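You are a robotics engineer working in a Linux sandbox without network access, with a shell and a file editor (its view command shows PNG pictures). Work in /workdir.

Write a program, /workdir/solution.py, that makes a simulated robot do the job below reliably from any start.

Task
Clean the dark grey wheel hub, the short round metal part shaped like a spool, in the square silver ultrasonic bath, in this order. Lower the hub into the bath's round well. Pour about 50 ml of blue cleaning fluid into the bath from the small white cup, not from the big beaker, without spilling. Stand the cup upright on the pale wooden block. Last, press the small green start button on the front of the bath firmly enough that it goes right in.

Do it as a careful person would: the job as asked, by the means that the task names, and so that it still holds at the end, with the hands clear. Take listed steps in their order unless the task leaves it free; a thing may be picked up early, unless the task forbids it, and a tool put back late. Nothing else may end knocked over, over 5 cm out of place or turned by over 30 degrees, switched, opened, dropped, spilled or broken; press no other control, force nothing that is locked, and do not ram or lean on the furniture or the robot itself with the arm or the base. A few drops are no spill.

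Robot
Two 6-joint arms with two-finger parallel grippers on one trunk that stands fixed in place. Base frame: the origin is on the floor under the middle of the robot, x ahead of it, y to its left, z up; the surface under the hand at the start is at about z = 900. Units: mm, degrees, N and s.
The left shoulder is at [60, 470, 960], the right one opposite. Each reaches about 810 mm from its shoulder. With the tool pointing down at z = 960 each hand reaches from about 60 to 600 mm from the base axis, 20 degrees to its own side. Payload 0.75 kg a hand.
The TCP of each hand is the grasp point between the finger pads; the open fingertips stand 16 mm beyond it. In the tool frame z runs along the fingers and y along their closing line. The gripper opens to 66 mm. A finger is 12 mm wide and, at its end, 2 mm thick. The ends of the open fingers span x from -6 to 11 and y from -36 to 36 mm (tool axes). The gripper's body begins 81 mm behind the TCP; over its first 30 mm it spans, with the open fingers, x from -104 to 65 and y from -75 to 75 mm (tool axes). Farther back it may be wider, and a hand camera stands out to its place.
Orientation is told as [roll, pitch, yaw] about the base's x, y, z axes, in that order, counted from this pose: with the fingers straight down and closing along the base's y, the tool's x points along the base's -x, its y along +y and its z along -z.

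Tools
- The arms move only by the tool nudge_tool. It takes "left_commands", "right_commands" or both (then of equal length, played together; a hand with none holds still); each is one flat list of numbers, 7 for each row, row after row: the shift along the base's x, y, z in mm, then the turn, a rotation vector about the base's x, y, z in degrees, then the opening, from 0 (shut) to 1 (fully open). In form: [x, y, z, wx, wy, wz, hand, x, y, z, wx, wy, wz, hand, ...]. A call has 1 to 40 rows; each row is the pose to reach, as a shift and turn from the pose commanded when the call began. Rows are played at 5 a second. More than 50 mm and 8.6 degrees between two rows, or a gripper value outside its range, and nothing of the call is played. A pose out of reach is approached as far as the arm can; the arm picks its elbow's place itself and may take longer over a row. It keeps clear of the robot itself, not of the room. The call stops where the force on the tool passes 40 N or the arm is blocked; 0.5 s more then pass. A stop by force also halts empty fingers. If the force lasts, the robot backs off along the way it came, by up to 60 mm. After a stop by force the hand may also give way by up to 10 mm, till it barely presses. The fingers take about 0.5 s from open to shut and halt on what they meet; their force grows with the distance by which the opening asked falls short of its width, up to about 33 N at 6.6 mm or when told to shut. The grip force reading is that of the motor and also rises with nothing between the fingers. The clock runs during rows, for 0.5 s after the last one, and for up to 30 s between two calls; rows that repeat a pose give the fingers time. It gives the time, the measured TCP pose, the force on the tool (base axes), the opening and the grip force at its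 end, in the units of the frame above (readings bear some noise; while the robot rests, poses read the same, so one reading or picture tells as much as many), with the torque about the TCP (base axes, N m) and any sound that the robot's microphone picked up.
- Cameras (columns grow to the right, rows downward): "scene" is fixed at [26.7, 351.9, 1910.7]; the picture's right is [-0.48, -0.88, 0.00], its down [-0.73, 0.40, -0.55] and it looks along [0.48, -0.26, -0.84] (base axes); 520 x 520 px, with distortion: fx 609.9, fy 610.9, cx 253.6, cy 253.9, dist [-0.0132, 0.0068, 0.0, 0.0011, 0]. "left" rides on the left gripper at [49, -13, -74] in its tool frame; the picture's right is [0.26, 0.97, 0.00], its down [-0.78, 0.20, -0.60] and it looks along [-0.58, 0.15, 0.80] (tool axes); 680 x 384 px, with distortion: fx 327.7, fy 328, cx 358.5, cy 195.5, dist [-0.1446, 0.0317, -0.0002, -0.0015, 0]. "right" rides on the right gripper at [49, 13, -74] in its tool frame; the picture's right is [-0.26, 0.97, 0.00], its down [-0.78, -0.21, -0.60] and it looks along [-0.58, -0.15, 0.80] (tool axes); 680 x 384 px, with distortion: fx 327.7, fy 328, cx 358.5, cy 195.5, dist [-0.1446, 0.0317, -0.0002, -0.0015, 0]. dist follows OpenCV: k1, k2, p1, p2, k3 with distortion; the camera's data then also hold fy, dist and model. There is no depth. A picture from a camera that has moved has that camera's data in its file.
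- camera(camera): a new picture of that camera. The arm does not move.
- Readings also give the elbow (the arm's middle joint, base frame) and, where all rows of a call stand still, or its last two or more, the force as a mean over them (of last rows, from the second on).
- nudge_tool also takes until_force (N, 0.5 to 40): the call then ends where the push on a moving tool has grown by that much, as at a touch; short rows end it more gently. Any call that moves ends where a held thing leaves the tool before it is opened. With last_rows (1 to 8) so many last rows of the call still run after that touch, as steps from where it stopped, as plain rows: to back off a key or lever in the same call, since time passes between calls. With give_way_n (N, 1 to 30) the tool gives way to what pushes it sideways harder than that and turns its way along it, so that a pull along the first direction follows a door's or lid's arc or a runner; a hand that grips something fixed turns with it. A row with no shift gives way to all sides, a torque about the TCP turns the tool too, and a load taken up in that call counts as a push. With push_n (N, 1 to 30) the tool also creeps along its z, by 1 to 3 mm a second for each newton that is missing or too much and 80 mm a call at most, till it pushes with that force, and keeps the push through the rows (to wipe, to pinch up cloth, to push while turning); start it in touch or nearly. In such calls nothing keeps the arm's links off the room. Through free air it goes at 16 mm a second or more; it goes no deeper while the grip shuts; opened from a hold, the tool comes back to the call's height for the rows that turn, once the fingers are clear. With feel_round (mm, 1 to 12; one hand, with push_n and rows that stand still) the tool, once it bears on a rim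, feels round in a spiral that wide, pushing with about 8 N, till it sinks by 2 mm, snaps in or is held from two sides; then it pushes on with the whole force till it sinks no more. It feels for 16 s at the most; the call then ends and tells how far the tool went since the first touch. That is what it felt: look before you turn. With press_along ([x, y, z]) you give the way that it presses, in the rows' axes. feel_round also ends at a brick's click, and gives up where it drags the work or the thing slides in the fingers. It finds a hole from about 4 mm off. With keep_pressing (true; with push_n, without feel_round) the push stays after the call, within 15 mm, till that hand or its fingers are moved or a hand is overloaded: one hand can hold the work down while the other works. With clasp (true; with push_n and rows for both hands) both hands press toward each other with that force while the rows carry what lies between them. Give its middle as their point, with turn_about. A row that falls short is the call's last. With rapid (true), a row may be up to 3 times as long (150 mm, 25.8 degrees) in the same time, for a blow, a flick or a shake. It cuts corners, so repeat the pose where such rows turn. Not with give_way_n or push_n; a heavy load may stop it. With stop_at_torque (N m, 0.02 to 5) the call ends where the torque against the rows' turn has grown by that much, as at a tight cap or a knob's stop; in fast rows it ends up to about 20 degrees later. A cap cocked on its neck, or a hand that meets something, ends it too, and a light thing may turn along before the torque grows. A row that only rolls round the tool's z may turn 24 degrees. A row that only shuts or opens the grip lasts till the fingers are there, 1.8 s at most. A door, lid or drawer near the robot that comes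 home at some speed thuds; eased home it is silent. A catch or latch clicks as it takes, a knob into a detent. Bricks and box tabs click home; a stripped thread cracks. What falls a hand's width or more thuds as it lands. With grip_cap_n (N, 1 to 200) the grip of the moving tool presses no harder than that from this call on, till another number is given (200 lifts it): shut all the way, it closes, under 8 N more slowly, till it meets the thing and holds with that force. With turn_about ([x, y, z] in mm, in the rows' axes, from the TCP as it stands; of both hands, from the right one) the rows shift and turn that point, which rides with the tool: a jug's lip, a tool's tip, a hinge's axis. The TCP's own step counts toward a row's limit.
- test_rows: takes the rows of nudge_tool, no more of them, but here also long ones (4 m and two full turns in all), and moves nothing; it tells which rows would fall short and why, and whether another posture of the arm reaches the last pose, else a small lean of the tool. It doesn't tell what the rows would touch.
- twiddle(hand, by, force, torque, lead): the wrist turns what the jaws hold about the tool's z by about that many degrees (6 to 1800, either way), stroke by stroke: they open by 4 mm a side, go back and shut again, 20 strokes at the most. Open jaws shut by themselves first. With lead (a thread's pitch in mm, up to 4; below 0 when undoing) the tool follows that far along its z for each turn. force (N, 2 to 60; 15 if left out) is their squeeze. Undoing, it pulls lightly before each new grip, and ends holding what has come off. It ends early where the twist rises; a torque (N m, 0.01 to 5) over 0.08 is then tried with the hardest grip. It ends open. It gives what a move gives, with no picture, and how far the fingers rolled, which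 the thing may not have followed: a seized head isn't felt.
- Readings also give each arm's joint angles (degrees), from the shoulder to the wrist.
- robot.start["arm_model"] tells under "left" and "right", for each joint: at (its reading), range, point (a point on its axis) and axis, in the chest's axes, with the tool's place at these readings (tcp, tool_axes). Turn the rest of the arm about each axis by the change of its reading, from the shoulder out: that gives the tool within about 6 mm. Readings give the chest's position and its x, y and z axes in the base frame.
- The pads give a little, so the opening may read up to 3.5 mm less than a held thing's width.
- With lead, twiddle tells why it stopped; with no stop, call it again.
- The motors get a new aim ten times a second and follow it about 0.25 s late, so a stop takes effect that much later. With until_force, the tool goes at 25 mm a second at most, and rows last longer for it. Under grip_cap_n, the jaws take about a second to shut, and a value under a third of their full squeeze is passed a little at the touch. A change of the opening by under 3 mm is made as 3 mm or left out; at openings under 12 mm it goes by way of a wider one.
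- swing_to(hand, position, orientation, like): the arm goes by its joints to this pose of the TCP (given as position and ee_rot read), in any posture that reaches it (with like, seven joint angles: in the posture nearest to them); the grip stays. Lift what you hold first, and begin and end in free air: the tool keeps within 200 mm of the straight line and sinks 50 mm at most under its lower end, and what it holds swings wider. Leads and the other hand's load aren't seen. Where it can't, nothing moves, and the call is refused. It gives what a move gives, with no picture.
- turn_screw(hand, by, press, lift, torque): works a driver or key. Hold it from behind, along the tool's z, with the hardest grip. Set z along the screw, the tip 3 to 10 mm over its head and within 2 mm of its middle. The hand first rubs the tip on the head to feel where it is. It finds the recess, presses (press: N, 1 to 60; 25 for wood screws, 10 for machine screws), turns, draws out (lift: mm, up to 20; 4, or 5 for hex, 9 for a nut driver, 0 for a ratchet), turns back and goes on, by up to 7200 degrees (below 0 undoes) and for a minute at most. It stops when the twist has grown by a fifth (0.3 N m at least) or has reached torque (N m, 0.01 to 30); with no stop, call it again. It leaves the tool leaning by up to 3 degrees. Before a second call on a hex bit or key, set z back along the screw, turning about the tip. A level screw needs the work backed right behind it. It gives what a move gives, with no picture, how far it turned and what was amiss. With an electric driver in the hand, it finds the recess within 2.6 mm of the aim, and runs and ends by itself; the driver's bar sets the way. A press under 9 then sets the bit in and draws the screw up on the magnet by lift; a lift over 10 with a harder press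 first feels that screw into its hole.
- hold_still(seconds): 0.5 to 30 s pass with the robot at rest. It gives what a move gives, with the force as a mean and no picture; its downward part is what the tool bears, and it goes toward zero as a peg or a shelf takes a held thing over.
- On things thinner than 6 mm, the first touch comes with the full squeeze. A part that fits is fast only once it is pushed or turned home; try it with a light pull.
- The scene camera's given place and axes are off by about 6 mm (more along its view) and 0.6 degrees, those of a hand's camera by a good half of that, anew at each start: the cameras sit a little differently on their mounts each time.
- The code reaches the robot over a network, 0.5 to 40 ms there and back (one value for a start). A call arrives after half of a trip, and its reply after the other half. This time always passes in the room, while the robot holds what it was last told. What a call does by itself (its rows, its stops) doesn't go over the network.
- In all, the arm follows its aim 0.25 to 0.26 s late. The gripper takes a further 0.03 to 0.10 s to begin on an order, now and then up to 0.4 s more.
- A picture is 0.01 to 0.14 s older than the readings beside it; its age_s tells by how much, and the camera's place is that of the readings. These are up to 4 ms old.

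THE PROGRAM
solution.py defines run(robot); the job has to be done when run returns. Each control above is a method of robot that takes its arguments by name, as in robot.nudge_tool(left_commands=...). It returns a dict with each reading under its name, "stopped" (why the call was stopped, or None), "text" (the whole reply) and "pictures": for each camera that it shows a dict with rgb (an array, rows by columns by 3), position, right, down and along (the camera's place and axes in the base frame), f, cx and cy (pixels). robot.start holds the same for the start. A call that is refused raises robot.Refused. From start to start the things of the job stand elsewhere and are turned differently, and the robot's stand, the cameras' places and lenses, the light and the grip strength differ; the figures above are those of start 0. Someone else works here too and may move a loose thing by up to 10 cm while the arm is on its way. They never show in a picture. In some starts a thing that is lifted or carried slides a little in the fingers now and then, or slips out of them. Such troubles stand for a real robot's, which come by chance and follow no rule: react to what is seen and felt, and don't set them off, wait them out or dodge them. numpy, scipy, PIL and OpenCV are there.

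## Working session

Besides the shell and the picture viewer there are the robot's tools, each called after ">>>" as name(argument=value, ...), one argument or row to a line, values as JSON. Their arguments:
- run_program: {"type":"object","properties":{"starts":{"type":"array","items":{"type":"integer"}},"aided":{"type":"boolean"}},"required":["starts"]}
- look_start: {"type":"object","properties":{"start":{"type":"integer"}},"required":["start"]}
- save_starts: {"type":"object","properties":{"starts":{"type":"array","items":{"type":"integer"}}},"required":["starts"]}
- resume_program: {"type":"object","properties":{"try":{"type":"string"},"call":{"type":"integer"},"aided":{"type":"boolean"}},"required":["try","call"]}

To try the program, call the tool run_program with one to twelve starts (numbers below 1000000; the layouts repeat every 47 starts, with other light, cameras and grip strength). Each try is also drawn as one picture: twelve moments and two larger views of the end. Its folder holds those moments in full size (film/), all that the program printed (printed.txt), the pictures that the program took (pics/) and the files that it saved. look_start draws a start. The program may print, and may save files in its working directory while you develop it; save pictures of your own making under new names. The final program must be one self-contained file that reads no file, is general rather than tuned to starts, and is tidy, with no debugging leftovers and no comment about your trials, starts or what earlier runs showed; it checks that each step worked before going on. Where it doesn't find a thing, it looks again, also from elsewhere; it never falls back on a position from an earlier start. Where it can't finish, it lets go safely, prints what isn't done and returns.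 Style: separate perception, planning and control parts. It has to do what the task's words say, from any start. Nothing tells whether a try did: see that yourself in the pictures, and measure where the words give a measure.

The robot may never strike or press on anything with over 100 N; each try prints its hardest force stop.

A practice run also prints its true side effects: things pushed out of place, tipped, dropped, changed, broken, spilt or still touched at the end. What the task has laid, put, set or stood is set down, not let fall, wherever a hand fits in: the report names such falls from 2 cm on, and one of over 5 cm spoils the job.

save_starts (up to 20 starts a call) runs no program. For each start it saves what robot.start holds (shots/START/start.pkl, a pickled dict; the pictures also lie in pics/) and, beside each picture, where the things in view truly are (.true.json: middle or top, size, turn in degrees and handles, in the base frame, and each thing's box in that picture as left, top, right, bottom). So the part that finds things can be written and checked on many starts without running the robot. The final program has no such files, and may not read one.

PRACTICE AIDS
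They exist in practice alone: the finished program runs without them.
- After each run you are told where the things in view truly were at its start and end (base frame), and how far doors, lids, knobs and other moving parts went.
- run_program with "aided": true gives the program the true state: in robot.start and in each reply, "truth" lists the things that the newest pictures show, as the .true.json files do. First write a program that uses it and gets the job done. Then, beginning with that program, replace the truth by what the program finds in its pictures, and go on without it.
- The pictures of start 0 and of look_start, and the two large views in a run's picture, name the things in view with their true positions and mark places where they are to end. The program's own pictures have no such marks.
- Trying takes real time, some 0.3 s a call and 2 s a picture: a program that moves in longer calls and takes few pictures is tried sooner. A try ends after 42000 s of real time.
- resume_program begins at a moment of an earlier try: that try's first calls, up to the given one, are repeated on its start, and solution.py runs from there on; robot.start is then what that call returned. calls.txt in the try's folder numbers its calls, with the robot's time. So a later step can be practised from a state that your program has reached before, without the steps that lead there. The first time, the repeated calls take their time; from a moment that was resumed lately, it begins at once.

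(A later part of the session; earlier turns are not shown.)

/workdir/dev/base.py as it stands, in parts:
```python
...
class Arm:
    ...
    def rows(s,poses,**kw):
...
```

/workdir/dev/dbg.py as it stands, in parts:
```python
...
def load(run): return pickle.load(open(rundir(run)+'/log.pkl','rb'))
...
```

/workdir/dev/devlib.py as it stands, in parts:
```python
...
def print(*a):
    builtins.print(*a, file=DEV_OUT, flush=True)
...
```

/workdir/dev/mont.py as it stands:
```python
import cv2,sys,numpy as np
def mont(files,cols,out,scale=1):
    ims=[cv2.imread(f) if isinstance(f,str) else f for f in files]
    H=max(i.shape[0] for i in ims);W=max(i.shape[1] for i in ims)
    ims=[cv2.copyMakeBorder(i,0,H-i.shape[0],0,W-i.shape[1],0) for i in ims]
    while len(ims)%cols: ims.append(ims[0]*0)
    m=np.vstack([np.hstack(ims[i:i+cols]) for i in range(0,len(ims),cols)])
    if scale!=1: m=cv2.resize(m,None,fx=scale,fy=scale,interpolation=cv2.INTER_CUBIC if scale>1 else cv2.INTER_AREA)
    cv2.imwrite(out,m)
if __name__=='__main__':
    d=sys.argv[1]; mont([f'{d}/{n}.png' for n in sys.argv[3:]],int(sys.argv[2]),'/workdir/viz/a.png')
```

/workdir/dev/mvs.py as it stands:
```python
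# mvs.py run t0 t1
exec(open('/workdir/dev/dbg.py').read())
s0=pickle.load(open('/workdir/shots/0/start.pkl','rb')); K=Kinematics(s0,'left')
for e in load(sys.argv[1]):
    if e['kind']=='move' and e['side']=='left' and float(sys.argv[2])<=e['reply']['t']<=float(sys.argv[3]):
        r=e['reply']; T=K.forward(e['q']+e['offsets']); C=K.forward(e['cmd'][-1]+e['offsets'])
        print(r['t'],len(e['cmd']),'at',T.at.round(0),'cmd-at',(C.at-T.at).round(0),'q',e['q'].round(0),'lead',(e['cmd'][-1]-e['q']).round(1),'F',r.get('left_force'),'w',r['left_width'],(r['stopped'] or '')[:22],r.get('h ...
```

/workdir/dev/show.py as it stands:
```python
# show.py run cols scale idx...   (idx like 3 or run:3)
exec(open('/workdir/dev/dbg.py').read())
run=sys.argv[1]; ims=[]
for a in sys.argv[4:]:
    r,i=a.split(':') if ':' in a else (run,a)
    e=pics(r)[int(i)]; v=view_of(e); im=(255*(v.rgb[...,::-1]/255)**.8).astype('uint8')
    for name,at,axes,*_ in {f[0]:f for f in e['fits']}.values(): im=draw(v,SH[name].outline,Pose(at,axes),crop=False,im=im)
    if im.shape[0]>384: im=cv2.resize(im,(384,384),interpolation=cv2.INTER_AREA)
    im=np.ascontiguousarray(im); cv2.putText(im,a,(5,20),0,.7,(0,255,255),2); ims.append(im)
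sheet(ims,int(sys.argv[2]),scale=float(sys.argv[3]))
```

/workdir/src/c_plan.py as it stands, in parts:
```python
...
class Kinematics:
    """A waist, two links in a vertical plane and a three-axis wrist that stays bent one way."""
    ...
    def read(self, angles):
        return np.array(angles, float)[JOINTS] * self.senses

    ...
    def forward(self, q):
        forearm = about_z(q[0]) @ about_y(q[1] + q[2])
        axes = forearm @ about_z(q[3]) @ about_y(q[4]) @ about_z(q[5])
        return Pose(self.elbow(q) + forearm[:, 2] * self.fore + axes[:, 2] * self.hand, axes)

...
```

```bash
cd /workdir && cat runs/017_start1/out.txt | cut -c1-220 | head -70; python3 dev/mvs.py 17.1 0 95 | cut -c1-230
```

```text
 p0 scene bath  at [576.4 249.5 899.7] lean 0.1 sup 0.86 view 1.00 true [581.0, 247.0, 970.0] err [-5.  2. -0.]
 p0 scene hub  at [270.8 215.8 900. ] lean 0.0 sup 0.68 view 1.00 true [276.0, 215.0, 922.0] err [-5.  1. -0.]
 p0 scene cup  at [368.6 143.3 900. ] lean 0.0 sup 0.83 view 1.00 true [373.0, 142.0, 935.0] err [-4.  1. -0.]
 p0 scene block  at [ 472.7 -114.   900. ] lean 0.0 sup 0.92 view 1.00 true [477.0, -117.0, 917.0] err [-4.  3. -0.]
 p0 scene beaker  at [412.8 380.9 899.8] lean 0.0 sup 0.79 view 1.00 true [418.0, 380.0, 965.0] err [-5.  1. -0.]
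 p1 left bath  at [582.3 257.8 896.2] lean 1.0 sup 0.91 view 0.95 true [581.0, 247.0, 970.0] err [ 1. 11. -4.]
     offsets [ 0.  -0.1 -0.1 -0.4 -0.7 -0.2] now [586.8 251.2 900.1] 0.1 doubt [0.5 0.4 0.7 0.4 0.2 0.3]
 p2 left bath  at [585.8 249.2 900.1] lean 0.3 sup 0.89 view 0.55 true [581.0, 247.0, 970.0] err [5. 2. 0.]
     offsets [-0.  -0.1 -0.1 -0.5 -0.6 -0.5] now [584.8 248.4 899.9] 0.1 doubt [0.4 0.3 0.4 0.3 0.2 0.3]
 p3 right bath note at [565.4 262.5 915.5] lean 1.3 sup 0.87 view 1.00 true [581.0, 247.0, 970.0] err [-16.  15.  15.]
 p4 left hub  at [280.3 214.4 902.5] lean 0.6 sup 0.85 view 1.00 true [276.0, 215.0, 922.0] err [ 4. -1.  2.]
     offsets [-0.  -0.   0.1 -0.9 -0.5 -0.1] now [277.1 214.5 900.7] 0.1 doubt [ 0.4  0.3  0.8  0.5  0.5 20. ]
 p5 left hub  at [276.1 213.9 900.6] lean 0.1 sup 0.92 view 0.80 true [276.0, 215.0, 922.0] err [ 0. -1.  1.]
     offsets [-0.  -0.   0.1 -0.9 -0.5  0. ] now [276.  214.2 900.2] 0.0 doubt [ 0.3  0.3  0.5  0.4  0.5 20. ]
 p6 left hub  at [276.5 212.7 901.1] lean 0.2 sup 0.86 view 0.88 true [276.0, 215.0, 922.0] err [ 1. -2.  1.]
     offsets [-0.   0.   0.2 -0.9 -0.4  0. ] now [276.2 213.2 900.4] 0.1 doubt [ 0.2  0.2  0.2  0.3  0.4 20. ]
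 p7 left hub  at [275.9 213.7 899.9] lean 0.2 sup 0.90 view 0.84 true [276.0, 215.0, 922.0] err [-0. -1. -0.]
     offsets [-0.   0.   0.2 -0.9 -0.5 -0.1] now [276.  213.4 900. ] 0.1 doubt [ 0.2  0.2  0.3  0.3  0.3 20. ]
 p8 left hub  at [276.1 213.  899.9] lean 0.7 sup 0.94 view 0.86 true [276.0, 214.0, 922.0] err [ 0. -1. -0.]
     offsets [-0.   0.   0.2 -0.9 -0.7 -0.1] now [276.8 212.3 900.1] 0.5 doubt [ 0.1  0.1  0.2  0.3  0.4 20. ]
  off [-0.2  0.2  0.6]
width 31.3 33.1
 p9 left hub held at [275.8 216.1 926.1] lean 0.7 sup 0.93 view 0.80 true [276.0, 218.0, 949.0] err [-0. -2.  0.]
     grip [ 0.5 -0.6 63.6] tilt 25.7 width 31.3 t 34.4
 p10 left hub held at [ 572.5  214.4 1065.4] lean 0.3 sup 0.88 view 0.80 true [572.0, 217.0, 1087.0] err [ 1. -3.  1.]
     grip [ 0.2 -0.2 64. ] tilt 25.7 width 31.1 t 40.4
 p11 right bath check at [584.6 247.  899.6] lean 0.1 sup 0.90 view 0.93 true [581.0, 247.0, 970.0] err [ 4. -0. -0.]
  !! 42.1 {'stopped': 'stopped in row 6 (left hand): the force on the tool passed its limit at 40 N (the readings are from after the stop); the commanded pose is now the measured one'}
  !! 44.4 {'stopped': 'stopped in row 5 (left hand): the force on the tool passed its limit at 40 N (the readings are from after the stop); the commanded pose is now the measured one'}
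  !! 47.3 {'stopped': 'stopped in row 7 (left hand): the force on the tool passed its limit at 40 N (the readings are from after the stop); the commanded pose is now the measured one'}
  !! 49.8 {'stopped': 'stopped in row 7 (left hand): the force on the tool passed its limit at 40 N (the readings are from after the stop); the commanded pose is now the measured one'}
Setback: the arm is blocked
SETBACK 50.6 the arm is blocked
 p12 left bath  at [583.6 244.6 896.8] lean 0.2 sup 0.91 view 0.38 true [581.0, 247.0, 970.0] err [ 3. -2. -3.]
     offsets [-0.  -0.1  0.2 -0.8 -0.8 -0. ] now [584.3 245.  898.2] 0.1 doubt [0.5 0.2 0.4 0.3 0.3 0.3]
 p13 right bath note at [565.5 262.  914.5] lean 1.0 sup 0.90 view 1.00 true [581.0, 247.0, 970.0] err [-15.  15.  15.]
 p14 left hub  at [281.  211.1 900.7] lean 0.4 sup 0.85 view 1.00 true [279.0, 212.0, 922.0] err [ 2. -1.  1.]
     offsets [-0.  -0.1  0.2 -1.  -0.6  0.1] now [279.2 211.2 900.1] 0.1 doubt [ 0.4  0.3  0.7  0.5  0.5 20. ]
 p15 left hub  at [278.2 210.1 900. ] lean 0.2 sup 0.91 view 0.82 true [279.0, 212.0, 922.0] err [-1. -2. -0.]
     offsets [-0.  -0.1  0.2 -0.9 -0.6  0.3] now [278.4 210.4 900. ] 0.1 doubt [ 0.3  0.3  0.5  0.4  0.4 20. ]
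 p16 left hub  at [279.  209.7 900.8] lean 0.3 sup 0.89 view 0.87 true [279.0, 212.0, 922.0] err [ 0. -2.  1.]
     offsets [-0.  -0.   0.2 -1.  -0.5  0.2] now [278.5 209.9 900.3] 0.1 doubt [ 0.2  0.2  0.3  0.3  0.4 20. ]
 p17 left hub  at [278.3 210.  899.8] lean 0.6 sup 0.89 view 0.85 true [279.0, 212.0, 922.0] err [-1. -2. -0.]
     offsets [-0.  -0.   0.3 -0.9 -0.7  0.2] now [279.  209.5 900. ] 0.3 doubt [ 0.1  0.1  0.2  0.3  0.4 20. ]
  off [ 0.9 -2.1  0.6]
width 30.2 32.8
 p18 left hub held at [276.7 210.2 929.4] lean 0.6 sup 0.87 view 0.79 true [277.0, 213.0, 951.0] err [-0. -3.  0.]
     grip [ 4.  -4.1 63.8] tilt 25.8 width 29.2 t 87.7
  !! 90.5 {'stopped': 'stopped in row 8 (left hand): the held thing left the tool; the commanded pose is now the measured one'}
Setback: stopped in row 8 (left hand): the held thing left the tool; the commanded pose is now the measured one
SETBACK 91.3 stopped in row 8 (left hand): the held thing left the tool; the commanded pose is now the measured one
 p19 left bath  at [583.7 246.5 898.9] lean 0.1 sup 0.88 view 0.56 true [581.0, 247.0, 970.0] err [ 3. -1. -1.]
     offsets [-0.  -0.1  0.2 -0.8 -0.8 -0. ] now [583.9 246.5 899.4] 0.0 doubt [0.3 0.3 0.4 0.3 0.2 0.3]
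 p20 right bath note at [565.7 262.6 914.5] lean 1.1 sup 0.89 view 1.00 true [581.0, 247.0, 970.0] err [-15.  16.  14.]
 p21 scene hub  at [388.5 138.2 900. ] lean 0.0 sup 0.44 view 1.00 true [303.0, 158.0, 935.0] err [ 86. -20.   9.]
 p22 left hub  at [382.7 135.6 875.6] lean 2.2 sup 0.37 view 1.00 true [303.0, 158.0, 935.0] err [ 80. -22. -15.]
 p23 left hub sweep at [315.8 160.1 889.2] lean 1.6 sup 0.34 view 1.00 true [303.0, 158.0, 935.0] err [13.  2. -2.]
 p24 left hub sweep at [387.9 134.7 869.8] lean 1.5 sup 0.37 view 1.00 true [303.0, 158.0, 935.0] err [ 85. -23. -21.]
 p25 left hub sweep at [ 607.2 -294.2  919.4] lean 1.5 sup 0.39 view 1.00 true [303.0, 158.0, 935.0] err [ 304. -452.   28.]
 p26 left hub  at [385.6 134.9 873.1] lean 1.4 sup 0.35 view 1.00 true [303.0, 158.0, 935.0] err [ 83. -23. -18.]
Setback: the hub is nowhere to be seen
SETBACK 123.3 the hub is nowhere to be seen
 p27 left bath  at [583.7 247.  899.6] lean 0.1 sup 0.88 view 0.56 true [581.0, 247.0, 970.0] err [ 3.  0. -0.]
     offsets [-0.  -0.1  0.2 -0.8 -0.8 -0. ] now [583.7 246.9 899.7] 0.0 doubt [0.3 0.3 0.4 0.3 0.2 0.3]
 p28 right bath note at [565.7 262.2 914.4] lean 1.0 sup 0.88 view 1.00 true [581.0, 247.0, 970.0] err [-15.  15.  14.]
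 p29 left hub  at [383.2 135.7 875.7] lean 1.8 sup 0.41 view 1.00 true [303.0, 158.0, 935.0] err [ 80. -22. -15.]
 p30 scene hub  at [388.4 138.8 900. ] lean 0.0 sup 0.40 view 1.00 true [303.0, 158.0, 935.0] err [ 85. -19.   9.]
 p31 left hub sweep at [663.  183.8 914. ] lean 0.8 sup 0.36 view 1.00 true [303.0, 158.0, 935.0] err [360.  26.  23.]
 p32 left hub sweep at [368.  144.6 901.9] lean 1.6 sup 0.35 view 1.00 true [303.0, 158.0, 935.0] err [ 65. -13.  11.]
 p33 left hub sweep at [ 611.2 -251.   916.6] lean 1.4 sup 0.39 view 1.00 true [303.0, 158.0, 935.0] err [ 308. -409.   26.]
1.8 1 at [ 230.  638. 1157.] cmd-at [-0.  1.  1.] q [ 45. -20.  91.  -0. 109.   0.] lead [ 0.3  0.1 -0.2 -0.   0.   0. ] F [-0.9, -1.8, 2.9] w 65.9  
8.7 19 at [ 382.  292. 1231.] cmd-at [-1.  0.  3.] q [-30.   2.  54.   2. 110.  -6.] lead [-0.  -0.3 -0.3  0.1 -0.   0. ] F [-15.3, 9.3, -21.2] w 65.9  
12.3 7 at [ 470.  266. 1155.] cmd-at [ 1.  0. -0.] q [-24.   6.  68.  -6.  83.  14.] lead [ 0.3 -0.1  0.3 -0.4 -0.5  0.3] F [3.3, -2.4, 10.6] w 65.9  
16.1 15 at [ 223.  251. 1054.] cmd-at [ 0.  0. -1.] q [-54. -20. 112.   1.  84.  -3.] lead [ 0.  -0.2  0.4  0.1 -0.5  0.1] F [2.6, -4.8, 8.4] w 65.9  
18.8 9 at [ 266.  231. 1019.] cmd-at [-0. -1.  7.] q [-49. -23. 124.   1.  54.   1.] lead [-0.2 -1.3  0.1  0.2 -0.8 -0.4] F [8.2, -11.7, 5.8] w 65.9  
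19.7 2 at [ 265.  228. 1020.] cmd-at [ 3. -6.  5.] q [-50. -23. 124.   1.  54.  -1.] lead [-0.4  0.5 -1.2  0.1 -0.3 -0.4] F [-4.6, 8.3, -1.6] w 65.9  
21.1 4 at [275. 212. 976.] cmd-at [-0. -1. -1.] q [-50. -17. 127.   0.  45.  -0.] lead [-0.2  0.3 -0.   0.1 -0.2 -0.5] F [0.4, -2.8, 8.2] w 40.0  
22.0 2 at [278. 212. 981.] cmd-at [ 1. -2. 13.] q [-50. -17. 126.   2.  46.  -1.] lead [ 0.1 -1.5 -0.5 -0.4 -0.3  0.5] F [1.3, 0.1, -11.1] w 40.0  
22.9 2 at [275. 213. 979.] cmd-at [1. 0. 8.] q [-50. -17. 127.   1.  45.  -0.] lead [ 0.3 -1.4  0.2 -0.4 -0.5  0.5] F [8.3, -11.8, 2.7] w 40.0  
23.9 2 at [277. 214. 978.] cmd-at [ 1. -0. -3.] q [-50. -17. 127.   0.  45.   0.] lead [-0.   0.5  0.1  0.3 -0.5 -0.4] F [-0.8, -2.4, 8.0] w 40.0  
24.9 2 at [275. 213. 976.] cmd-at [ 4. -5.  4.] q [-50. -17. 127.   2.  45.  -1.] lead [-0.   0.4 -0.8 -0.1 -0.6  0.1] F [-5.6, 8.8, -1.3] w 40.0  
25.8 2 at [277. 211. 979.] cmd-at [ 2. -4. 14.] q [-50. -17. 127.   1.  45.   0.] lead [-0.  -1.4 -0.8 -0.2 -0.4  0.1] F [1.3, -3.8, -6.0] w 40.0  
26.7 2 at [277. 212. 977.] cmd-at [-1. -0. -1.] q [-50. -16. 127.   1.  45.   0.] lead [-0.2  0.1  0.1  0.3 -0.1 -0.7] F [-0.5, 0.6, 3.3] w 40.0  
27.6 2 at [277. 213. 978.] cmd-at [-1.  0.  8.] q [-50. -17. 127.   1.  45.  -1.] lead [-0.1 -1.5  0.2 -0.  -0.2 -0.3] F [11.3, -10.7, -0.6] w 40.0  
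28.6 2 at [276. 212. 971.] cmd-at [ 0. -0. -4.] q [-50. -16. 128.   1.  44.  -0.] lead [ 0.1  0.3  0.5 -0.2 -0.9  0.3] F [1.9, -2.4, 8.0] w 40.0  
29.6 2 at [277. 212. 967.] cmd-at [ 0.  0. -2.] q [-50. -16. 128.   1.  43.  -1.] lead [ 0.1 -0.   0.5 -0.1 -0.9  0.2] F [1.4, -0.7, 8.7] w 40.0  
30.5 2 at [276. 213. 969.] cmd-at [-1.  2.  7.] q [-50. -16. 128.   1.  43.  -0.] lead [ 0.2 -1.6  0.4 -0.2 -0.2  0.3] F [10.5, -11.9, -0.7] w 40.0  
31.4 2 at [277. 212. 963.] cmd-at [ 0.  1. -5.] q [-50. -16. 129.   1.  41.  -0.] lead [ 0.2  0.5  0.5 -0.1 -0.5  0.1] F [-0.1, -0.9, 14.1] w 40.0  
33.0 4 at [277. 211. 963.] cmd-at [ 1.  2. -5.] q [-50. -16. 129.   1.  41.  -0.] lead [ 0.2  0.4  0.5  0.1 -0.5  0.1] F [-3.7, 3.2, 8.4] w 31.3  
34.4 4 at [277. 215. 989.] cmd-at [ 2. -4. 15.] q [-50. -18. 126.   1.  48.  -0.] lead [-0.1 -1.6 -0.8 -0.  -0.5  0. ] F [0.5, -1.5, -15.0] w 31.3  
40.4 27 at [ 573.  214. 1129.] cmd-at [-0.  1.  7.] q [-24.  35.  28.  -6.  92.  14.] lead [-0.  -0.9  0.5  0.3 -0.8  0. ] F [-3.3, 1.1, -0.4] w 31.1  
42.1 26 at [ 572.  214. 1114.] cmd-at [ -7.   2. -32.] q [-24.  34.  32.  -6.  91.  14.] lead [ -0.1 -10.6  25.6  -0.3 -19.4   1.9] F [-29.9, 13.6, -20.7] w 31.1 stopped in row 6 (left 
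42.9 1 at [ 573.  214. 1113.] cmd-at [-4.  1. 20.] q [-24.  34.  32.  -6.  91.  14.] lead [-0.1 -1.8 -0.4  0.2 -0.3 -0.1] F [19.2, -8.8, 11.4] w 31.1  
44.4 22 at [ 570.  216. 1114.] cmd-at [ -4.   1. -32.] q [-24.  33.  35.  -6.  90.  14.] lead [ -0.1  -9.1  22.9  -0.3 -18.1   1.9] F [-30.7, 13.5, -22.0] w 31.1 stopped in row 5 (left 
45.1 1 at [ 570.  215. 1115.] cmd-at [-3.  1. 19.] q [-24.  33.  34.  -5.  90.  14.] lead [-0.  -1.7 -0.3 -0.1 -0.4 -0.2] F [17.3, -6.9, 8.8] w 31.1  
47.3 21 at [ 568.  217. 1111.] cmd-at [ -1.  -2. -39.] q [-24.  31.  38.  -5.  88.  14.] lead [ -0.1  -6.4  19.3  -0.5 -16.    1.8] F [-12.0, 7.0, -9.9] w 31.1 stopped in row 7 (left 
48.0 1 at [ 568.  218. 1111.] cmd-at [-3.  0. 20.] q [-24.  31.  38.  -5.  88.  14.] lead [-0.  -1.7 -0.4 -0.2 -0.5 -0.1] F [-21.9, 11.2, -18.7] w 31.1  
49.8 15 at [ 569.  216. 1097.] cmd-at [ -1.  -1. -25.] q [-24.  30.  43.  -5.  84.  14.] lead [ -0.   -5.1  14.2  -0.6 -12.3   1.3] F [-27.4, 13.0, -18.4] w 31.1 stopped in row 7 (left 
50.6 1 at [ 570.  216. 1097.] cmd-at [-3.  0. 20.] q [-25.  30.  43.  -5.  84.  14.] lead [-0.  -1.8 -0.3 -0.2 -0.4 -0.1] F [13.0, -5.5, 7.5] w 31.1  
58.1 35 at [276. 211. 992.] cmd-at [ 1. -2.  1.] q [-50. -18. 126.   2.  46.  -1.] lead [ 0.1  0.  -0.1 -0.5 -0.5  0.5] F [0.9, 0.5, 5.9] w 31.1  
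59.0 2 at [276. 212. 986.] cmd-at [ 4. -4.  8.] q [-50. -18. 126.   1.  46.  -0.] lead [ 0.3 -0.  -1.1 -0.3 -0.1  0.4] F [-10.4, 9.4, -9.8] w 31.1  
60.4 4 at [279. 209. 963.] cmd-at [-0.  0. -4.] q [-50. -16. 129.   1.  40.  -0.] lead [ 0.   0.3  0.5  0.  -0.8  0.2] F [0.9, -0.7, 14.3] w 31.1  
61.7 3 at [280. 209. 964.] cmd-at [ 3. -3.  9.] q [-50. -16. 129.   1.  40.  -1.] lead [ 0.2 -0.8 -0.6 -0.4 -0.2  0.5] F [-2.4, 5.0, -6.9] w 65.9  
64.4 11 at [ 212.  287. 1032.] cmd-at [ 1. -1.  8.] q [-50. -31. 125.   1.  74.  -0.] lead [ 0.2 -1.2 -0.6 -0.1 -0.2  0.2] F [2.7, -1.3, -10.4] w 65.9  
69.3 21 at [ 496.  321. 1145.] cmd-at [ 1. -0.  9.] q [-21.   6.  69.   7.  82. -14.] lead [-0.1 -0.3 -1.   0.3  0.  -0.4] F [-11.6, 3.3, -5.5] w 65.9  
73.5 17 at [ 229.  247. 1052.] cmd-at [-0. -1.  1.] q [-53. -18. 110.   1.  84.  -3.] lead [-0.1 -0.  -0.1 -0.1 -0.1 -0.1] F [0.8, -0.7, 7.5] w 65.9  
75.9 9 at [ 266.  226. 1020.] cmd-at [ 1. -0.  8.] q [-50. -22. 124.   1.  54.   0.] lead [-0.1 -1.2 -0.1  0.3 -0.5 -0.5] F [8.9, -11.2, 5.1] w 65.9  
77.3 4 at [280. 208. 977.] cmd-at [ 1. -1. -0.] q [-50. -16. 126.   1.  45.  -1.] lead [-0.   0.   0.2  0.1 -0.5  0. ] F [2.4, -0.3, 7.5] w 40.0  
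78.2 2 at [279. 208. 977.] cmd-at [1. 2. 9.] q [-50. -16. 126.   1.  45.  -1.] lead [ 0.4 -1.8  0.4 -0.3 -0.5  0.4] F [10.3, -12.0, 1.4] w 40.0  
79.2 2 at [279. 209. 978.] cmd-at [0. 2. 8.] q [-50. -16. 126.   1.  45.  -0.] lead [ 0.2 -1.7  0.5  0.1 -0.5 -0.1] F [8.6, -11.5, 2.0] w 40.0  
80.1 2 at [280. 210. 977.] cmd-at [-1. -0. -1.] q [-50. -16. 126.   2.  45.  -1.] lead [ 0.  -0.   0.3 -0.3 -0.4  0.5] F [0.6, 1.6, 5.6] w 40.0  
81.0 2 at [278. 209. 977.] cmd-at [ 3. -1. 15.] q [-50. -16. 126.   0.  45.  -0.] lead [ 0.2 -1.8 -0.8  0.1  0.   0.2] F [1.3, -2.5, -8.8] w 40.0  
81.9 2 at [279. 210. 978.] cmd-at [ 3. -2. 15.] q [-50. -16. 126.   1.  45.  -0.] lead [-0.  -1.6 -0.9  0.4  0.1 -0.5] F [1.6, -1.4, -10.0] w 40.0  
82.9 2 at [278. 212. 968.] cmd-at [ 2. -2. -0.] q [-50. -16. 128.   2.  43.  -1.] lead [-0.   0.5 -0.3 -0.  -0.4 -0.1] F [0.2, -0.7, 8.0] w 40.0  
83.9 2 at [279. 209. 968.] cmd-at [ 3. -5.  5.] q [-50. -15. 128.   1.  43.  -1.] lead [-0.1  0.3 -1.  -0.2 -0.3  0.3] F [-8.3, 9.6, -3.6] w 40.0  
84.8 2 at [280. 207. 963.] cmd-at [ 0. -0. -2.] q [-50. -14. 128.   2.  41.  -1.] lead [ 0.1  0.2  0.3 -0.3 -0.6  0.2] F [1.5, -1.6, 10.5] w 40.0  
86.4 4 at [281. 206. 963.] cmd-at [-0. -0. -2.] q [-50. -14. 128.   2.  41.  -1.] lead [ 0.1  0.2  0.2 -0.4 -0.4  0.5] F [1.4, -1.1, 9.8] w 30.2  
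87.7 4 at [281. 206. 993.] cmd-at [ 2. -2. 17.] q [-50. -16. 124.   2.  48.  -1.] lead [ 0.1 -2.  -0.7 -0.1 -0.1  0.2] F [0.9, -0.7, -14.0] w 29.2  
90.5 36 at [ 382.  203. 1132.] cmd-at [222.  77.   1.] q [-41.  -4.  85.   3.  75.  -5.] lead [ 19.5  41.3 -61.3   3.5  19.5  -6.4] F [0.6, 1.3, -0.7] w 0.0 stopped in row 8 (left thud
91.3 1 at [ 382.  203. 1132.] cmd-at [-0.  1. 10.] q [-41.  -4.  85.   3.  75.  -5.] lead [ 0.  -1.  -0.4  0.1 -0.4 -0.1] F [-5.7, 4.1, -8.3] w 0.0  
93.4 2 at [ 382.  203. 1132.] cmd-at [-1.  0. 10.] q [-41.  -4.  85.   3.  75.  -5.] lead [ 0.  -1.  -0.4 -0.1 -0.5 -0.1] F [-1.0, 2.4, -4.7] w 65.9  
```

View /workdir/runs/017_start1/film.png

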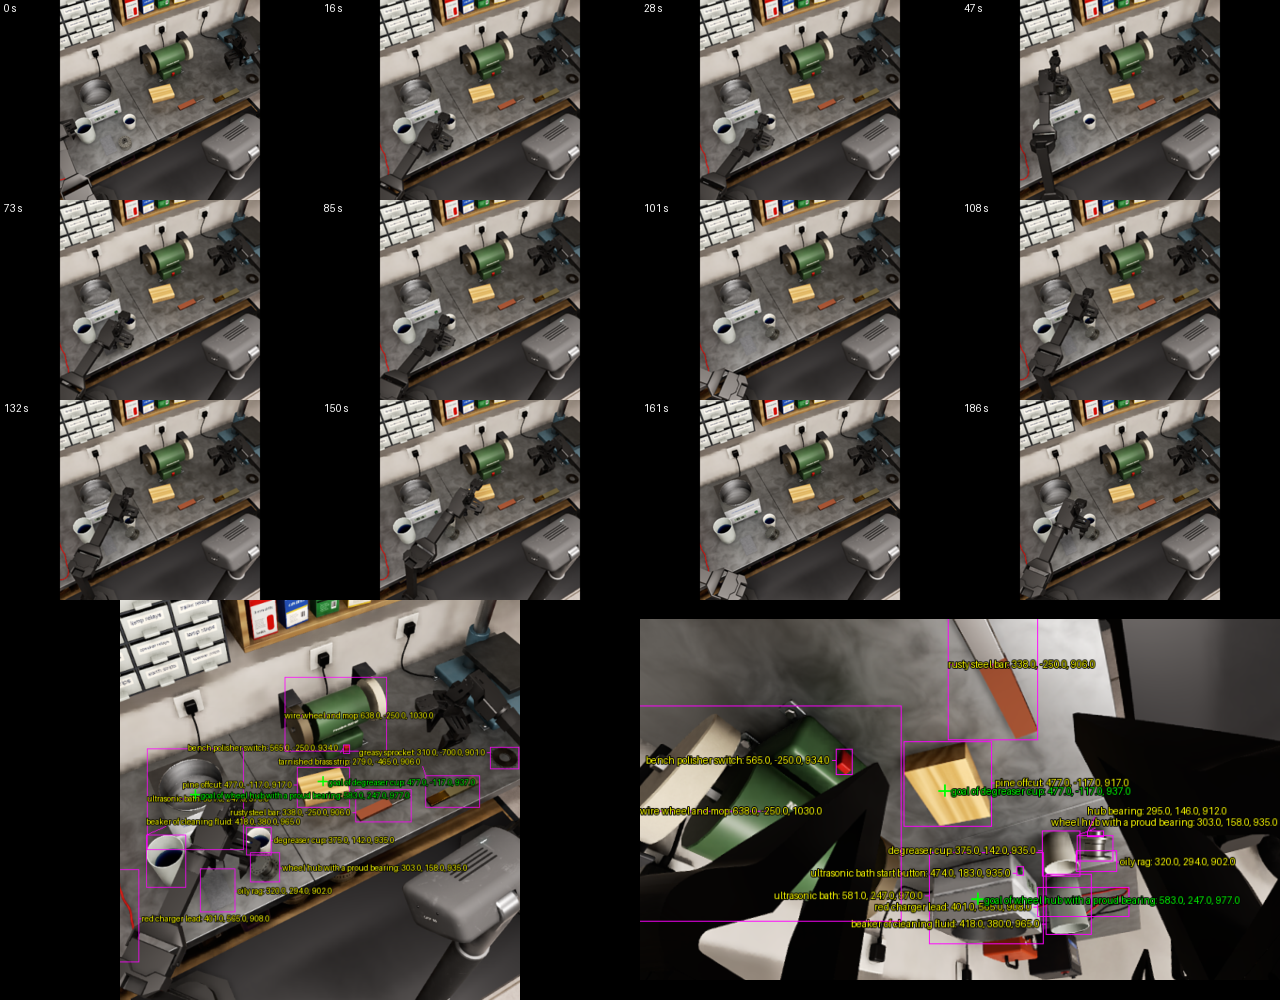

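```bash
cd /workdir && cat > dev/rows.py <<'EOF'
# rows.py run t0 t1 : commanded rows of the calls
exec(open('/workdir/dev/dbg.py').read())
s0=pickle.load(open('/workdir/shots/0/start.pkl','rb')); K=Kinematics(s0,'left'); print('crank',K.crank)
for e in load(sys.argv[1]):
    if e['kind']=='move' and e['side']=='left' and float(sys.argv[2])<=e['reply']['t']<=float(sys.argv[3]):
        r=e['reply']; print(r['t'],'q',e['q'].round(2),'sag',e['sag'].round(2),'fr',e['friction'].round(2),'F',r.get('left_force'),(r['stopped'] or '')[:18])
        for c in e['cmd'][:int(sys.argv[4]) if len(sys.argv)>4 else 99]: print('      ',c.round(2),K.forward(c).at.round(0))
EOF
python3 dev/rows.py 17.1 41 48 9 | cut -c1-200; cat dev/x_stop.py
```

```text
crank 11.221929538577225
42.1 q [-24.4  34.3  31.9  -5.5  90.9  13.8] sag [-0.15 -1.67 -0.36  0.17 -0.47 -0.08] fr [0.11 0.79 0.46 0.1  0.33 0.09] F [-29.9, 13.6, -20.7] stopped in row 6 (
       [-24.35  31.5   27.71  -5.53  93.21  13.33] [ 560.  223. 1162.]
       [-24.36  32.52  30.55  -5.5   90.32  13.73] [ 570.  218. 1139.]
       [-24.37  30.66  29.96  -5.49  91.85  13.46] [ 560.  222. 1158.]
       [-24.39  31.68  32.61  -5.47  89.14  13.84] [ 569.  218. 1136.]
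       [-24.4   29.93  32.02  -5.46  90.55  13.59] [ 560.  222. 1155.]
       [-24.41  29.2   32.02  -5.45  91.3   13.51] [ 556.  224. 1161.]
       [-24.42  30.22  34.44  -5.43  88.82  13.86] [ 564.  220. 1139.]
       [-24.43  30.22  36.27  -5.42  87.01  14.04] [ 568.  218. 1131.]
       [-24.46  28.02  35.68  -5.39  88.88  13.73] [ 557.  223. 1153.]
42.9 q [-24.4  34.4  31.9  -5.5  90.7  13.8] sag [-0.15 -1.67 -0.36  0.17 -0.47 -0.08] fr [0.11 0.79 0.46 0.1  0.33 0.09] F [19.2, -8.8, 11.4] 
       [-24.55  32.63  31.54  -5.33  90.43  13.72] [ 568.  217. 1131.]
44.4 q [-24.4  32.8  34.6  -5.5  89.6  13.8] sag [-0.15 -1.67 -0.36  0.17 -0.47 -0.08] fr [0.11 0.79 0.46 0.1  0.33 0.09] F [-30.7, 13.5, -22.0] stopped in row 5 (
       [-24.42  30.97  31.41  -5.52  91.    13.57] [ 562.  221. 1148.]
       [-24.4   29.99  31.41  -5.61  91.45  13.51] [ 558.  222. 1156.]
       [-24.41  31.01  34.28  -5.65  88.18  13.93] [ 568.  218. 1134.]
       [-24.43  28.74  33.68  -5.42  90.13  13.62] [ 557.  223. 1157.]
       [-24.44  29.76  35.88  -5.41  87.88  13.95] [ 564.  220. 1136.]
       [-24.45  29.76  37.48  -5.4   86.29  14.1 ] [ 567.  218. 1129.]
       [-24.47  27.68  36.89  -5.37  88.04  13.81] [ 557.  223. 1150.]
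       [-24.48  28.7   38.89  -5.36  85.99  14.12] [ 564.  220. 1130.]
       [-24.5   28.7   40.29  -5.36  84.61  14.25] [ 566.  219. 1124.]
45.1 q [-24.5  32.8  34.5  -5.2  89.5  13.9] sag [-0.15 -1.67 -0.36  0.17 -0.47 -0.08] fr [0.11 0.79 0.46 0.1  0.33 0.09] F [17.3, -6.9, 8.8] 
       [-24.55  31.13  34.24  -5.33  89.13  13.72] [ 566.  218. 1131.]
47.3 q [-24.4  31.1  38.2  -5.3  87.5  13.9] sag [-0.15 -1.67 -0.36  0.17 -0.47 -0.08] fr [0.11 0.79 0.46 0.1  0.33 0.09] F [-12.0, 7.0, -9.9] stopped in row 7 (
       [-24.5   29.47  34.01  -5.31  89.8   13.68] [ 560.  222. 1148.]
       [-24.47  28.6   34.01  -5.49  90.24  13.62] [ 555.  223. 1156.]
       [-24.45  29.62  36.18  -5.6   87.72  13.96] [ 564.  219. 1136.]
       [-24.46  29.62  37.86  -5.6   86.07  14.12] [ 567.  218. 1128.]
       [-24.48  27.48  37.26  -5.36  87.88  13.82] [ 557.  223. 1150.]
       [-24.49  28.5   39.35  -5.36  85.74  14.14] [ 564.  220. 1130.]
       [-24.5   28.5   40.84  -5.35  84.27  14.28] [ 566.  219. 1123.]
       [-24.52  26.54  40.24  -5.33  85.9   14.  ] [ 557.  223. 1143.]
       [-24.53  27.56  42.32  -5.33  83.77  14.32] [ 563.  220. 1123.]
48.0 q [-24.5  31.1  38.2  -4.9  87.5  13.9] sag [-0.15 -1.67 -0.36  0.17 -0.47 -0.08] fr [0.11 0.79 0.46 0.1  0.33 0.09] F [-21.9, 11.2, -18.7] 
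       [-24.55  29.43  37.84  -5.13  87.03  13.82] [ 564.  220. 1128.]
def run(robot):
    arm = Arm(robot, 'left'); K = arm.kinematics
    def pose(bend, head=-55):
        d = math.sqrt(K.upper**2 + K.fore**2 + 2*K.upper*K.fore*math.cos(math.radians(bend))); h = 260.
        wrist = K.shoulder + about_z(head) @ [math.sqrt(d*d-h*h), 0, h]; ax = aim(head, 45)
        return Pose(wrist + ax[:, 2]*K.hand, ax)
    def rep(tag, t0):
        r = arm.reply
        return '%s %.1fs F%.0f b%.0f%s' % (tag, r['t']-t0, length(r['left_force']), arm.q[2]-K.crank, ' STOP' if r['stopped'] else '')
    arm.swing(pose(110)); o = []
    for b in (90, 70, 55, 40, 28, 15, 28, 40, 55, 70, 90):
        t0 = arm.reply['t']; ok = arm.move(pose(b)); o.append('%d:%.0f%s' % (b, length(arm.reply['left_force']), '' if ok else '!'))
        if not ok: arm.swing(pose(b))
    say(' '.join(o)); o = []
    for b in (70, 15, 70, 15, 30, 15, 70):
        t0 = arm.reply['t']; arm.swing(pose(b)); o.append(rep('sw%d' % b, t0))
    say(' | '.join(o[1:]))
    for name, opt in (('plain', {}), ('rapid', dict(rapid=True)), ('give', dict(give_way_n=30.))):
        o = []; arm.swing(pose(70))
        for b in (15, 70):
            t0 = arm.reply['t']; ang = arm.eased([arm.q] + K.way(arm.q, pose(b)), 1.5)
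            ok = arm.play(list(ang[1:] + arm.sag), **opt); o.append(rep(name, t0))
            arm.swing(pose(b))
        say(' | '.join(o))
```

```bash
cd /workdir && cat > dev/fine.py <<'EOF'
# fine.py run t0 t1 : shoulder / elbow behaviour in fine moves
exec(open('/workdir/dev/dbg.py').read())
s0=pickle.load(open('/workdir/shots/0/start.pkl','rb')); K=Kinematics(s0,'left'); prev=None
for e in load(sys.argv[1]):
    if e['kind']=='move' and e['side']=='left':
        r=e['reply']
        if prev and float(sys.argv[2])<=r['t']<=float(sys.argv[3]):
            dq=e['q']-prev['q']; dc=e['cmd'][-1]-prev['cmd'][-1]; ld=e['cmd'][-1]-e['q']
            print('%5.1f n%2d '%(r['t'],len(e['cmd']))+' | '.join('dc%5.2f dq%5.2f ld%5.2f'%(dc[j],dq[j],ld[j]) for j in (0,1,2,4)),'sag',e['sag'][1:3].round(2),'fr',e['friction'][1:3].round(2),end='')
            print()
        prev=e
    if e['kind']=='err' and prev and float(sys.argv[2])<=prev['reply']['t']<=float(sys.argv[3]): print('          err',e['n'],e['dp'].round(1),e['dr'].round(1))
EOF
python3 dev/fine.py 17.1 18 33; python3 dev/fine.py 17.3 18 40
```

```text
 18.8 n 9 dc 4.04 dq 4.30 ld-0.22 | dc-4.66 dq-3.60 ld-1.25 | dc12.62 dq12.90 ld 0.12 | dc-29.83 dq-29.60 ld-0.75 sag [-0.89 -0.1 ] fr [0.7 0.5]
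          err 0 [ 0.5  3.3 -0.3] [ 0.3 -0.1 -0.3]
 19.7 n 2 dc-0.74 dq-0.60 ld-0.36 | dc 1.74 dq 0.00 ld 0.49 | dc-1.28 dq 0.00 ld-1.16 | dc-0.23 dq-0.70 ld-0.28 sag [-0.55 -0.38] fr [0.7 0.5]
          err 1 [-0.2 -0.1  0.7] [-0.5 -0.3  0.3]
 21.1 n 4 dc 0.03 dq-0.10 ld-0.23 | dc 6.42 dq 6.60 ld 0.31 | dc 3.92 dq 2.80 ld-0.04 | dc-8.58 dq-8.70 ld-0.15 sag [-0.33 -0.56] fr [0.82 0.6 ]
          err 0 [-1.6 -1.4 -1.3] [-0.2  0.4 -0.2]
 22.0 n 2 dc 0.17 dq-0.20 ld 0.14 | dc-1.82 dq 0.00 ld-1.51 | dc-1.27 dq-0.80 ld-0.51 | dc 0.56 dq 0.70 ld-0.29 sag [-0.51 -0.63] fr [0.82 0.6 ]
          err 1 [ 1.7 -1.   2.8] [ 0.3 -0.4  0.3]
 22.9 n 2 dc 0.33 dq 0.20 ld 0.26 | dc-0.18 dq-0.30 ld-1.39 | dc 1.41 dq 0.70 ld 0.21 | dc-0.75 dq-0.50 ld-0.54 sag [-0.63 -0.16] fr [0.88 0.34]
          err 2 [-1.2 -0.8  0.8] [-0.2  0.1 -0.2]
 23.9 n 2 dc 0.13 dq 0.40 ld-0.01 | dc 1.88 dq 0.00 ld 0.50 | dc 0.03 dq 0.10 ld 0.13 | dc-0.08 dq-0.10 ld-0.51 sag [-0.51 -0.15] fr [0.88 0.35]
          err 3 [0.1 0.6 0.3] [-0.1  0.1 -0.2]
 24.9 n 2 dc-0.82 dq-0.80 ld-0.02 | dc 0.19 dq 0.30 ld 0.39 | dc-0.96 dq 0.00 ld-0.83 | dc-0.07 dq 0.00 ld-0.58 sag [-0.43 -0.22] fr [0.92 0.35]
          err 0 [-1.9  0.4 -2.3] [ 0.5  0.1 -0.1]
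 25.8 n 2 dc 0.51 dq 0.50 ld-0.01 | dc-1.95 dq-0.20 ld-1.36 | dc-0.26 dq-0.30 ld-0.78 | dc-0.07 dq-0.30 ld-0.35 sag [-0.53 -0.39] fr [0.92 0.44]
          err 1 [ 0.2 -1.   1.2] [-0.4 -0.1 -0.2]
 26.7 n 2 dc-0.22 dq 0.00 ld-0.23 | dc 1.87 dq 0.40 ld 0.11 | dc 0.93 dq 0.00 ld 0.15 | dc 0.46 dq 0.20 ld-0.10 sag [-0.47 -0.34] fr [0.89 0.44]
          err 2 [ 0.3 -0.3 -1.5] [ 0.2  0.2 -0.3]
 27.6 n 2 dc-0.12 dq-0.20 ld-0.15 | dc-1.87 dq-0.30 ld-1.46 | dc 0.04 dq 0.00 ld 0.19 | dc 0.03 dq 0.10 ld-0.17 sag [-0.67 -0.31] fr [0.78 0.46]
          err 3 [0.2 0.2 0.1] [ 0.1 -0.1  0.2]
 28.6 n 2 dc 0.23 dq 0.00 ld 0.08 | dc 2.35 dq 0.60 ld 0.29 | dc 1.22 dq 0.90 ld 0.51 | dc-2.07 dq-1.30 ld-0.94 sag [-0.68 -0.27] fr [0.79 0.46]
          err 0 [-0.6 -0.5  2.3] [-0.1  0.1 -0.1]
 29.6 n 2 dc 0.05 dq 0.00 ld 0.13 | dc 0.18 dq 0.50 ld-0.03 | dc 0.32 dq 0.30 ld 0.54 | dc-0.52 dq-0.60 ld-0.86 sag [-0.56  0.06] fr [0.85 0.46]
          err 1 [ 0.3 -0.3 -1.6] [0.1 0.2 0.4]
 30.5 n 2 dc 0.05 dq 0.00 ld 0.17 | dc-2.02 dq-0.50 ld-1.55 | dc 0.02 dq 0.20 ld 0.36 | dc 0.69 dq 0.00 ld-0.16 sag [-0.88  0.08] fr [0.85 0.46]
          err 2 [-0.8  0.2  0.1] [-0.1 -0.  -0.1]
 31.4 n 2 dc 0.05 dq 0.00 ld 0.22 | dc 2.46 dq 0.40 ld 0.51 | dc 1.11 dq 1.00 ld 0.48 | dc-2.42 dq-2.10 ld-0.48 sag [-0.77  0.08] fr [0.79 0.46]
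          err 0 [ 0.4 -0.6  3. ] [-0.5 -0.6 -0.1]
 33.0 n 4 dc 0.00 dq 0.00 ld 0.22 | dc 0.00 dq 0.10 ld 0.41 | dc 0.00 dq 0.00 ld 0.48 | dc 0.00 dq 0.00 ld-0.48 sag [-0.77  0.08] fr [0.79 0.46]
 20.1 n20 dc-40.25 dq-39.90 ld-0.20 | dc-0.97 dq 0.90 ld-2.14 | dc 4.50 dq 4.70 ld-0.02 | dc38.19 dq37.90 ld-0.23 sag [-0.96 -0.32] fr [0.7 0.5]
          err 0 [ 0.5 -1.  -4.6] [ 0.2  0.4 -0. ]
 23.5 n13 dc-1.87 dq-1.90 ld-0.17 | dc-12.33 dq-12.40 ld-2.06 | dc29.14 dq29.00 ld 0.12 | dc-45.02 dq-44.90 ld-0.35 sag [-1.44 -0.52] fr [0.7 0.5]
          err 0 [-0.1 -0.3  1.3] [-0.  -0.1 -0.1]
 25.0 n 4 dc 1.79 dq 1.60 ld 0.02 | dc 8.01 dq 5.90 ld 0.05 | dc-1.36 dq-0.30 ld-0.94 | dc-5.92 dq-6.20 ld-0.08 sag [-1.36 -0.38] fr [0.7 0.5]
          err 0 [-0.1 -0.2  5.8] [-0.8 -0.3 -0.1]
 25.9 n 2 dc-0.29 dq-0.20 ld-0.07 | dc 0.71 dq 0.70 ld 0.06 | dc-0.06 dq-0.10 ld-0.90 | dc 0.72 dq 0.40 ld 0.24 sag [-0.65 -0.44] fr [0.7 0.5]
          err 1 [ 0.1 -0.   0.5] [ 0.2 -0.3 -0. ]
 26.9 n 2 dc 0.32 dq 0.00 ld 0.25 | dc 0.73 dq 0.80 ld-0.01 | dc 1.73 dq 0.90 ld-0.07 | dc-1.58 dq-1.10 ld-0.23 sag [-0.64 -0.4 ] fr [0.7 0.5]
          err 0 [-1.6  0.3 -1.9] [ 0.4  0.1 -0.2]
 27.8 n 2 dc 0.19 dq 0.30 ld 0.14 | dc-1.47 dq 0.00 ld-1.48 | dc-1.05 dq-0.60 ld-0.52 | dc-0.12 dq 0.10 ld-0.46 sag [-0.71 -0.51] fr [0.7  0.44]
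          err 1 [ 0.4 -1.2  1.5] [-0.4  0.4  0.4]
 28.7 n 2 dc-0.38 dq 0.00 ld-0.24 | dc-0.07 dq 0.00 ld-1.56 | dc 1.01 dq 0.40 ld 0.09 | dc-0.22 dq-0.50 ld-0.18 sag [-0.76 -0.23] fr [0.73 0.29]
          err 2 [ 1.4 -0.3  0.2] [-0.1 -0.3 -0.1]
 29.6 n 2 dc-0.11 dq 0.00 ld-0.35 | dc-0.07 dq 0.00 ld-1.63 | dc 0.03 dq 0.00 ld 0.12 | dc 0.72 dq 0.40 ld 0.14 sag [-0.83 -0.21] fr [0.73 0.3 ]
          err 3 [ 0.2  0.5 -0.8] [0.1 0.2 0. ]
 30.6 n 2 dc-0.11 dq-0.30 ld-0.17 | dc 2.03 dq 0.30 ld 0.10 | dc 0.93 dq 0.80 ld 0.25 | dc-1.94 dq-1.30 ld-0.50 sag [-0.9  -0.18] fr [0.73 0.3 ]
          err 0 [-0.1 -0.2  3.1] [ 0.  -0.5 -0. ]
 32.1 n 4 dc 0.00 dq 0.00 ld-0.17 | dc 0.00 dq 0.10 ld 0.00 | dc 0.00 dq 0.00 ld 0.25 | dc 0.00 dq-0.30 ld-0.20 sag [-0.9  -0.18] fr [0.73 0.3 ]
 33.5 n 4 dc-0.00 dq 0.10 ld-0.27 | dc-3.72 dq-0.90 ld-2.82 | dc-4.14 dq-3.00 ld-0.89 | dc 5.53 dq 5.30 ld 0.03 sag [-0.9  -0.18] fr [0.73 0.3 ]
          err 0 [  0.4   2.1 -12.7] [1.6 0.6 0.1]
```

```bash
cd /workdir && grep -n "CHECKPOINT" -A40 runs/017_start2/out.txt | cut -c1-200; python3 dev/mvs.py 17.2 100 145 | cut -c1-230;  python3 dev/mvs.py 17.3 138 160 | cut -c1-230
```

```text
66:CHECKPOINT pour call 72 t 102.7
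67- p29 left cup held at [ 649.7  169.2 1064.7] lean 2.3 sup 0.93 view 0.39 true [652.0, 171.0, 1095.0] err [-2. -2.  6.]
68-     grip [-7.5  3.5 25.4] tilt 46.2 width 58.4 t 110.7
69-  fluid 77.1 0.9 0.002
70- p30 right bath check at [670.5 183.5 901.7] lean 0.1 sup 0.77 view 0.95 true [670.0, 187.0, 970.0] err [ 0. -4.  2.]
71- p31 right block check at [ 285.5 -102.   900.1] lean 0.1 sup 0.72 view 0.63 true [287.0, -102.0, 917.0] err [-2.  0.  0.]
72-POUR t 114.7 V 77.1 start 34.0 last 69.8
73- p32 left cup held at [ 286.1 -101.1  975.1] lean 0.7 sup 0.97 view 0.39 true [288.0, -100.0, 1010.0] err [-2. -1.  1.]
74-     grip [-7.3  3.9 25.9] tilt 45.1 width 58.4 t 119.4
75-LEFT 69.9 poured 7.2 2.7 0.007 t 119.4
76- p33 right block check at [ 285.4 -101.9  900. ] lean 0.1 sup 0.76 view 0.63 true [287.0, -102.0, 917.0] err [-2.  0. -0.]
77-borne True [-0.7 -1.   0. ] 120.8
78- p34 right cup stands at [ 285.  -102.3  933.8] lean 0.0 sup 0.00 view 0.00 true [285.0, -103.0, 969.0] err [ 0.  1. -0.]
79- p35 left cup  at [ 280.2 -105.4  935.5] lean 1.3 sup 0.88 view 1.00 true [285.0, -103.0, 969.0] err [-5. -2.  1.]
80-     offsets [ 0.  -0.  -0.3 -0.8 -1.  -1. ] now [ 281.  -112.1  936.7] 0.6 doubt [ 0.4  0.6  0.6  0.4  0.5 19.9]
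81- p36 left bath  at [670.8 179.2 896. ] lean 1.7 sup 0.82 view 0.80 true [670.0, 187.0, 970.0] err [ 1. -8. -4.]
82-     offsets [ 0.   0.1 -0.9 -0.3 -0.6 -1.5] now [674.2 179.3 901.1] 1.1 doubt [0.9 1.  1.3 0.3 0.8 0.5]
83-PRESS 7.0 [ 4.9 -7.  -2.2] ['click'] [-20.0, 11.6, 3.8] t 139.2
84-The hub is in the bath, the fluid poured, the cup on the block and the bath started.
85-DONE t 140.7
101.4 8 at [489.  -2. 926.] cmd-at [ 4. -2. 11.] q [-53.  36.  74.  36.  32. 132.] lead [ 0.2 -0.3 -1.2 -0.2  0.2  0.2] F [-7.9, 9.0, 1.4] w 58.4  
102.7 4 at [489.  -2. 953.] cmd-at [ 3. -2. 41.] q [-53.  34.  72.  32.  35. 137.] lead [ 0.1 -2.8 -1.3  0.1  0.4  0. ] F [-0.8, 0.5, -10.9] w 58.4  
110.7 32 at [ 642.  169. 1090.] cmd-at [ 2.  2. 13.] q [-33.  40.  34.  20.  66. 154.] lead [ 0.2 -0.4 -1.2  0.2 -0.2  0.1] F [-13.4, 8.5, -4.2] w 58.4  
114.7 17 at [ 671.  156. 1082.] cmd-at [-6.  4. 40.] q [-25.  37.  48. -12.  42. 154.] lead [ 0.  -3.2 -0.1  0.3 -0.3 -0.4] F [29.6, -14.4, 6.3] w 58.4  
119.4 20 at [ 280.  -95. 1001.] cmd-at [ 0. -0.  7.] q [-75.  26.  78.  32.  38. 136.] lead [ 0.1 -0.7  0.1 -0.2 -0.6  0.5] F [1.0, -3.1, 6.7] w 58.4  
120.8 4 at [279. -96. 959.] cmd-at [1. 0. 2.] q [-75.  28.  82.  36.  32. 131.] lead [ 0.2 -0.1 -0.1 -0.8 -0.1  0.6] F [0.0, -4.2, 8.9] w 58.4  
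127.2 28 at [484. 172. 975.] cmd-at [1. 1. 2.] q [-43.  10. 113.  80.  20. -91.] lead [ 0.3 -0.2 -0.1 -0.2 -0.3  0.4] F [-0.2, -2.6, 5.1] w 65.9  
132.2 22 at [ 245.  -24. 1087.] cmd-at [-1. -2.  8.] q [-70.  26.  49.   1.  90.   1.] lead [-0.1 -0.4 -0.6 -0.1 -0.5 -0.2] F [-7.6, 21.0, -10.0] w 65.9  
137.2 22 at [483. 175. 970.] cmd-at [ 1. -2.  2.] q [-43.  10. 114.  80.  22. -92.] lead [ 0.1 -0.1 -0.2  0.1 -0.4  0.3] F [1.9, -1.9, 5.6] w 65.9  
139.2 7 at [536. 148. 943.] cmd-at [ 8.  2. 12.] q [-40.  21. 102.  79.  19. -89.] lead [ 0.8 -0.3 -1.2  0.  -0.3  0.3] F [-20.0, 11.6, 3.8] w 0.0  click
140.7 5 at [491. 168. 982.] cmd-at [-2. -0. 18.] q [-42.  10. 111.  76.  22. -88.] lead [-0.2 -2.   0.1  0.7  0.1 -0.6] F [12.4, -9.0, -4.3] w 0.0  
139.0 2 at [ 676.  184. 1091.] cmd-at [-2. -0. 15.] q [-26.  31.  58.   2.  30. 129.] lead [-0.1 -1.  -0.5 -0.3 -0.   0.3] F [-3.8, 2.3, -1.0] w 58.6  
143.3 18 at [ 381.  -85. 1018.] cmd-at [ 3. -1.  5.] q [-66.  31.  65.  21.  42. 140.] lead [ 0.3 -0.  -0.6 -0.1 -0.3  0.2] F [0.5, -0.8, 3.9] w 58.6  
144.9 5 at [382. -82. 959.] cmd-at [ 2. -0. -1.] q [-65.  34.  71.  25.  35. 136.] lead [ 0.1  0.3 -0.4 -0.3  0.2 -0.6] F [-0.8, -2.1, 8.7] w 58.2  
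145.8 2 at [383. -83. 959.] cmd-at [-1. -0. -8.] q [-65.  34.  71.  26.  34. 135.] lead [-0.1  0.7  0.  -0.4  0.2 -0.8] F [1.3, -3.5, 10.7] w 58.2  
152.6 29 at [522. 177. 964.] cmd-at [1. 1. 2.] q [-47.  22.  94.  60.  47. -97.] lead [ 0.1 -0.1 -0.1  0.3 -0.  -0.2] F [-0.1, -2.5, 5.6] w 65.9  
154.8 7 at [588. 173. 940.] cmd-at [ 7.  4. 12.] q [-41.  33.  82.  56.  43. -88.] lead [ 0.7 -0.6 -0.7  0.7 -0.4 -0.1] F [-22.0, 13.8, 1.4] w 0.0  click
156.3 5 at [540. 178. 971.] cmd-at [-1.  0. 26.] q [-45.  24.  91.  57.  46. -90.] lead [-0.3 -2.6 -0.2  0.2  0.6 -0.1] F [14.7, -11.0, -2.6] w 0.0  
```

```bash
cd /workdir && python3 dev/show.py 17.2 2 1 29 32 34 36
```

```text
(no output)
```

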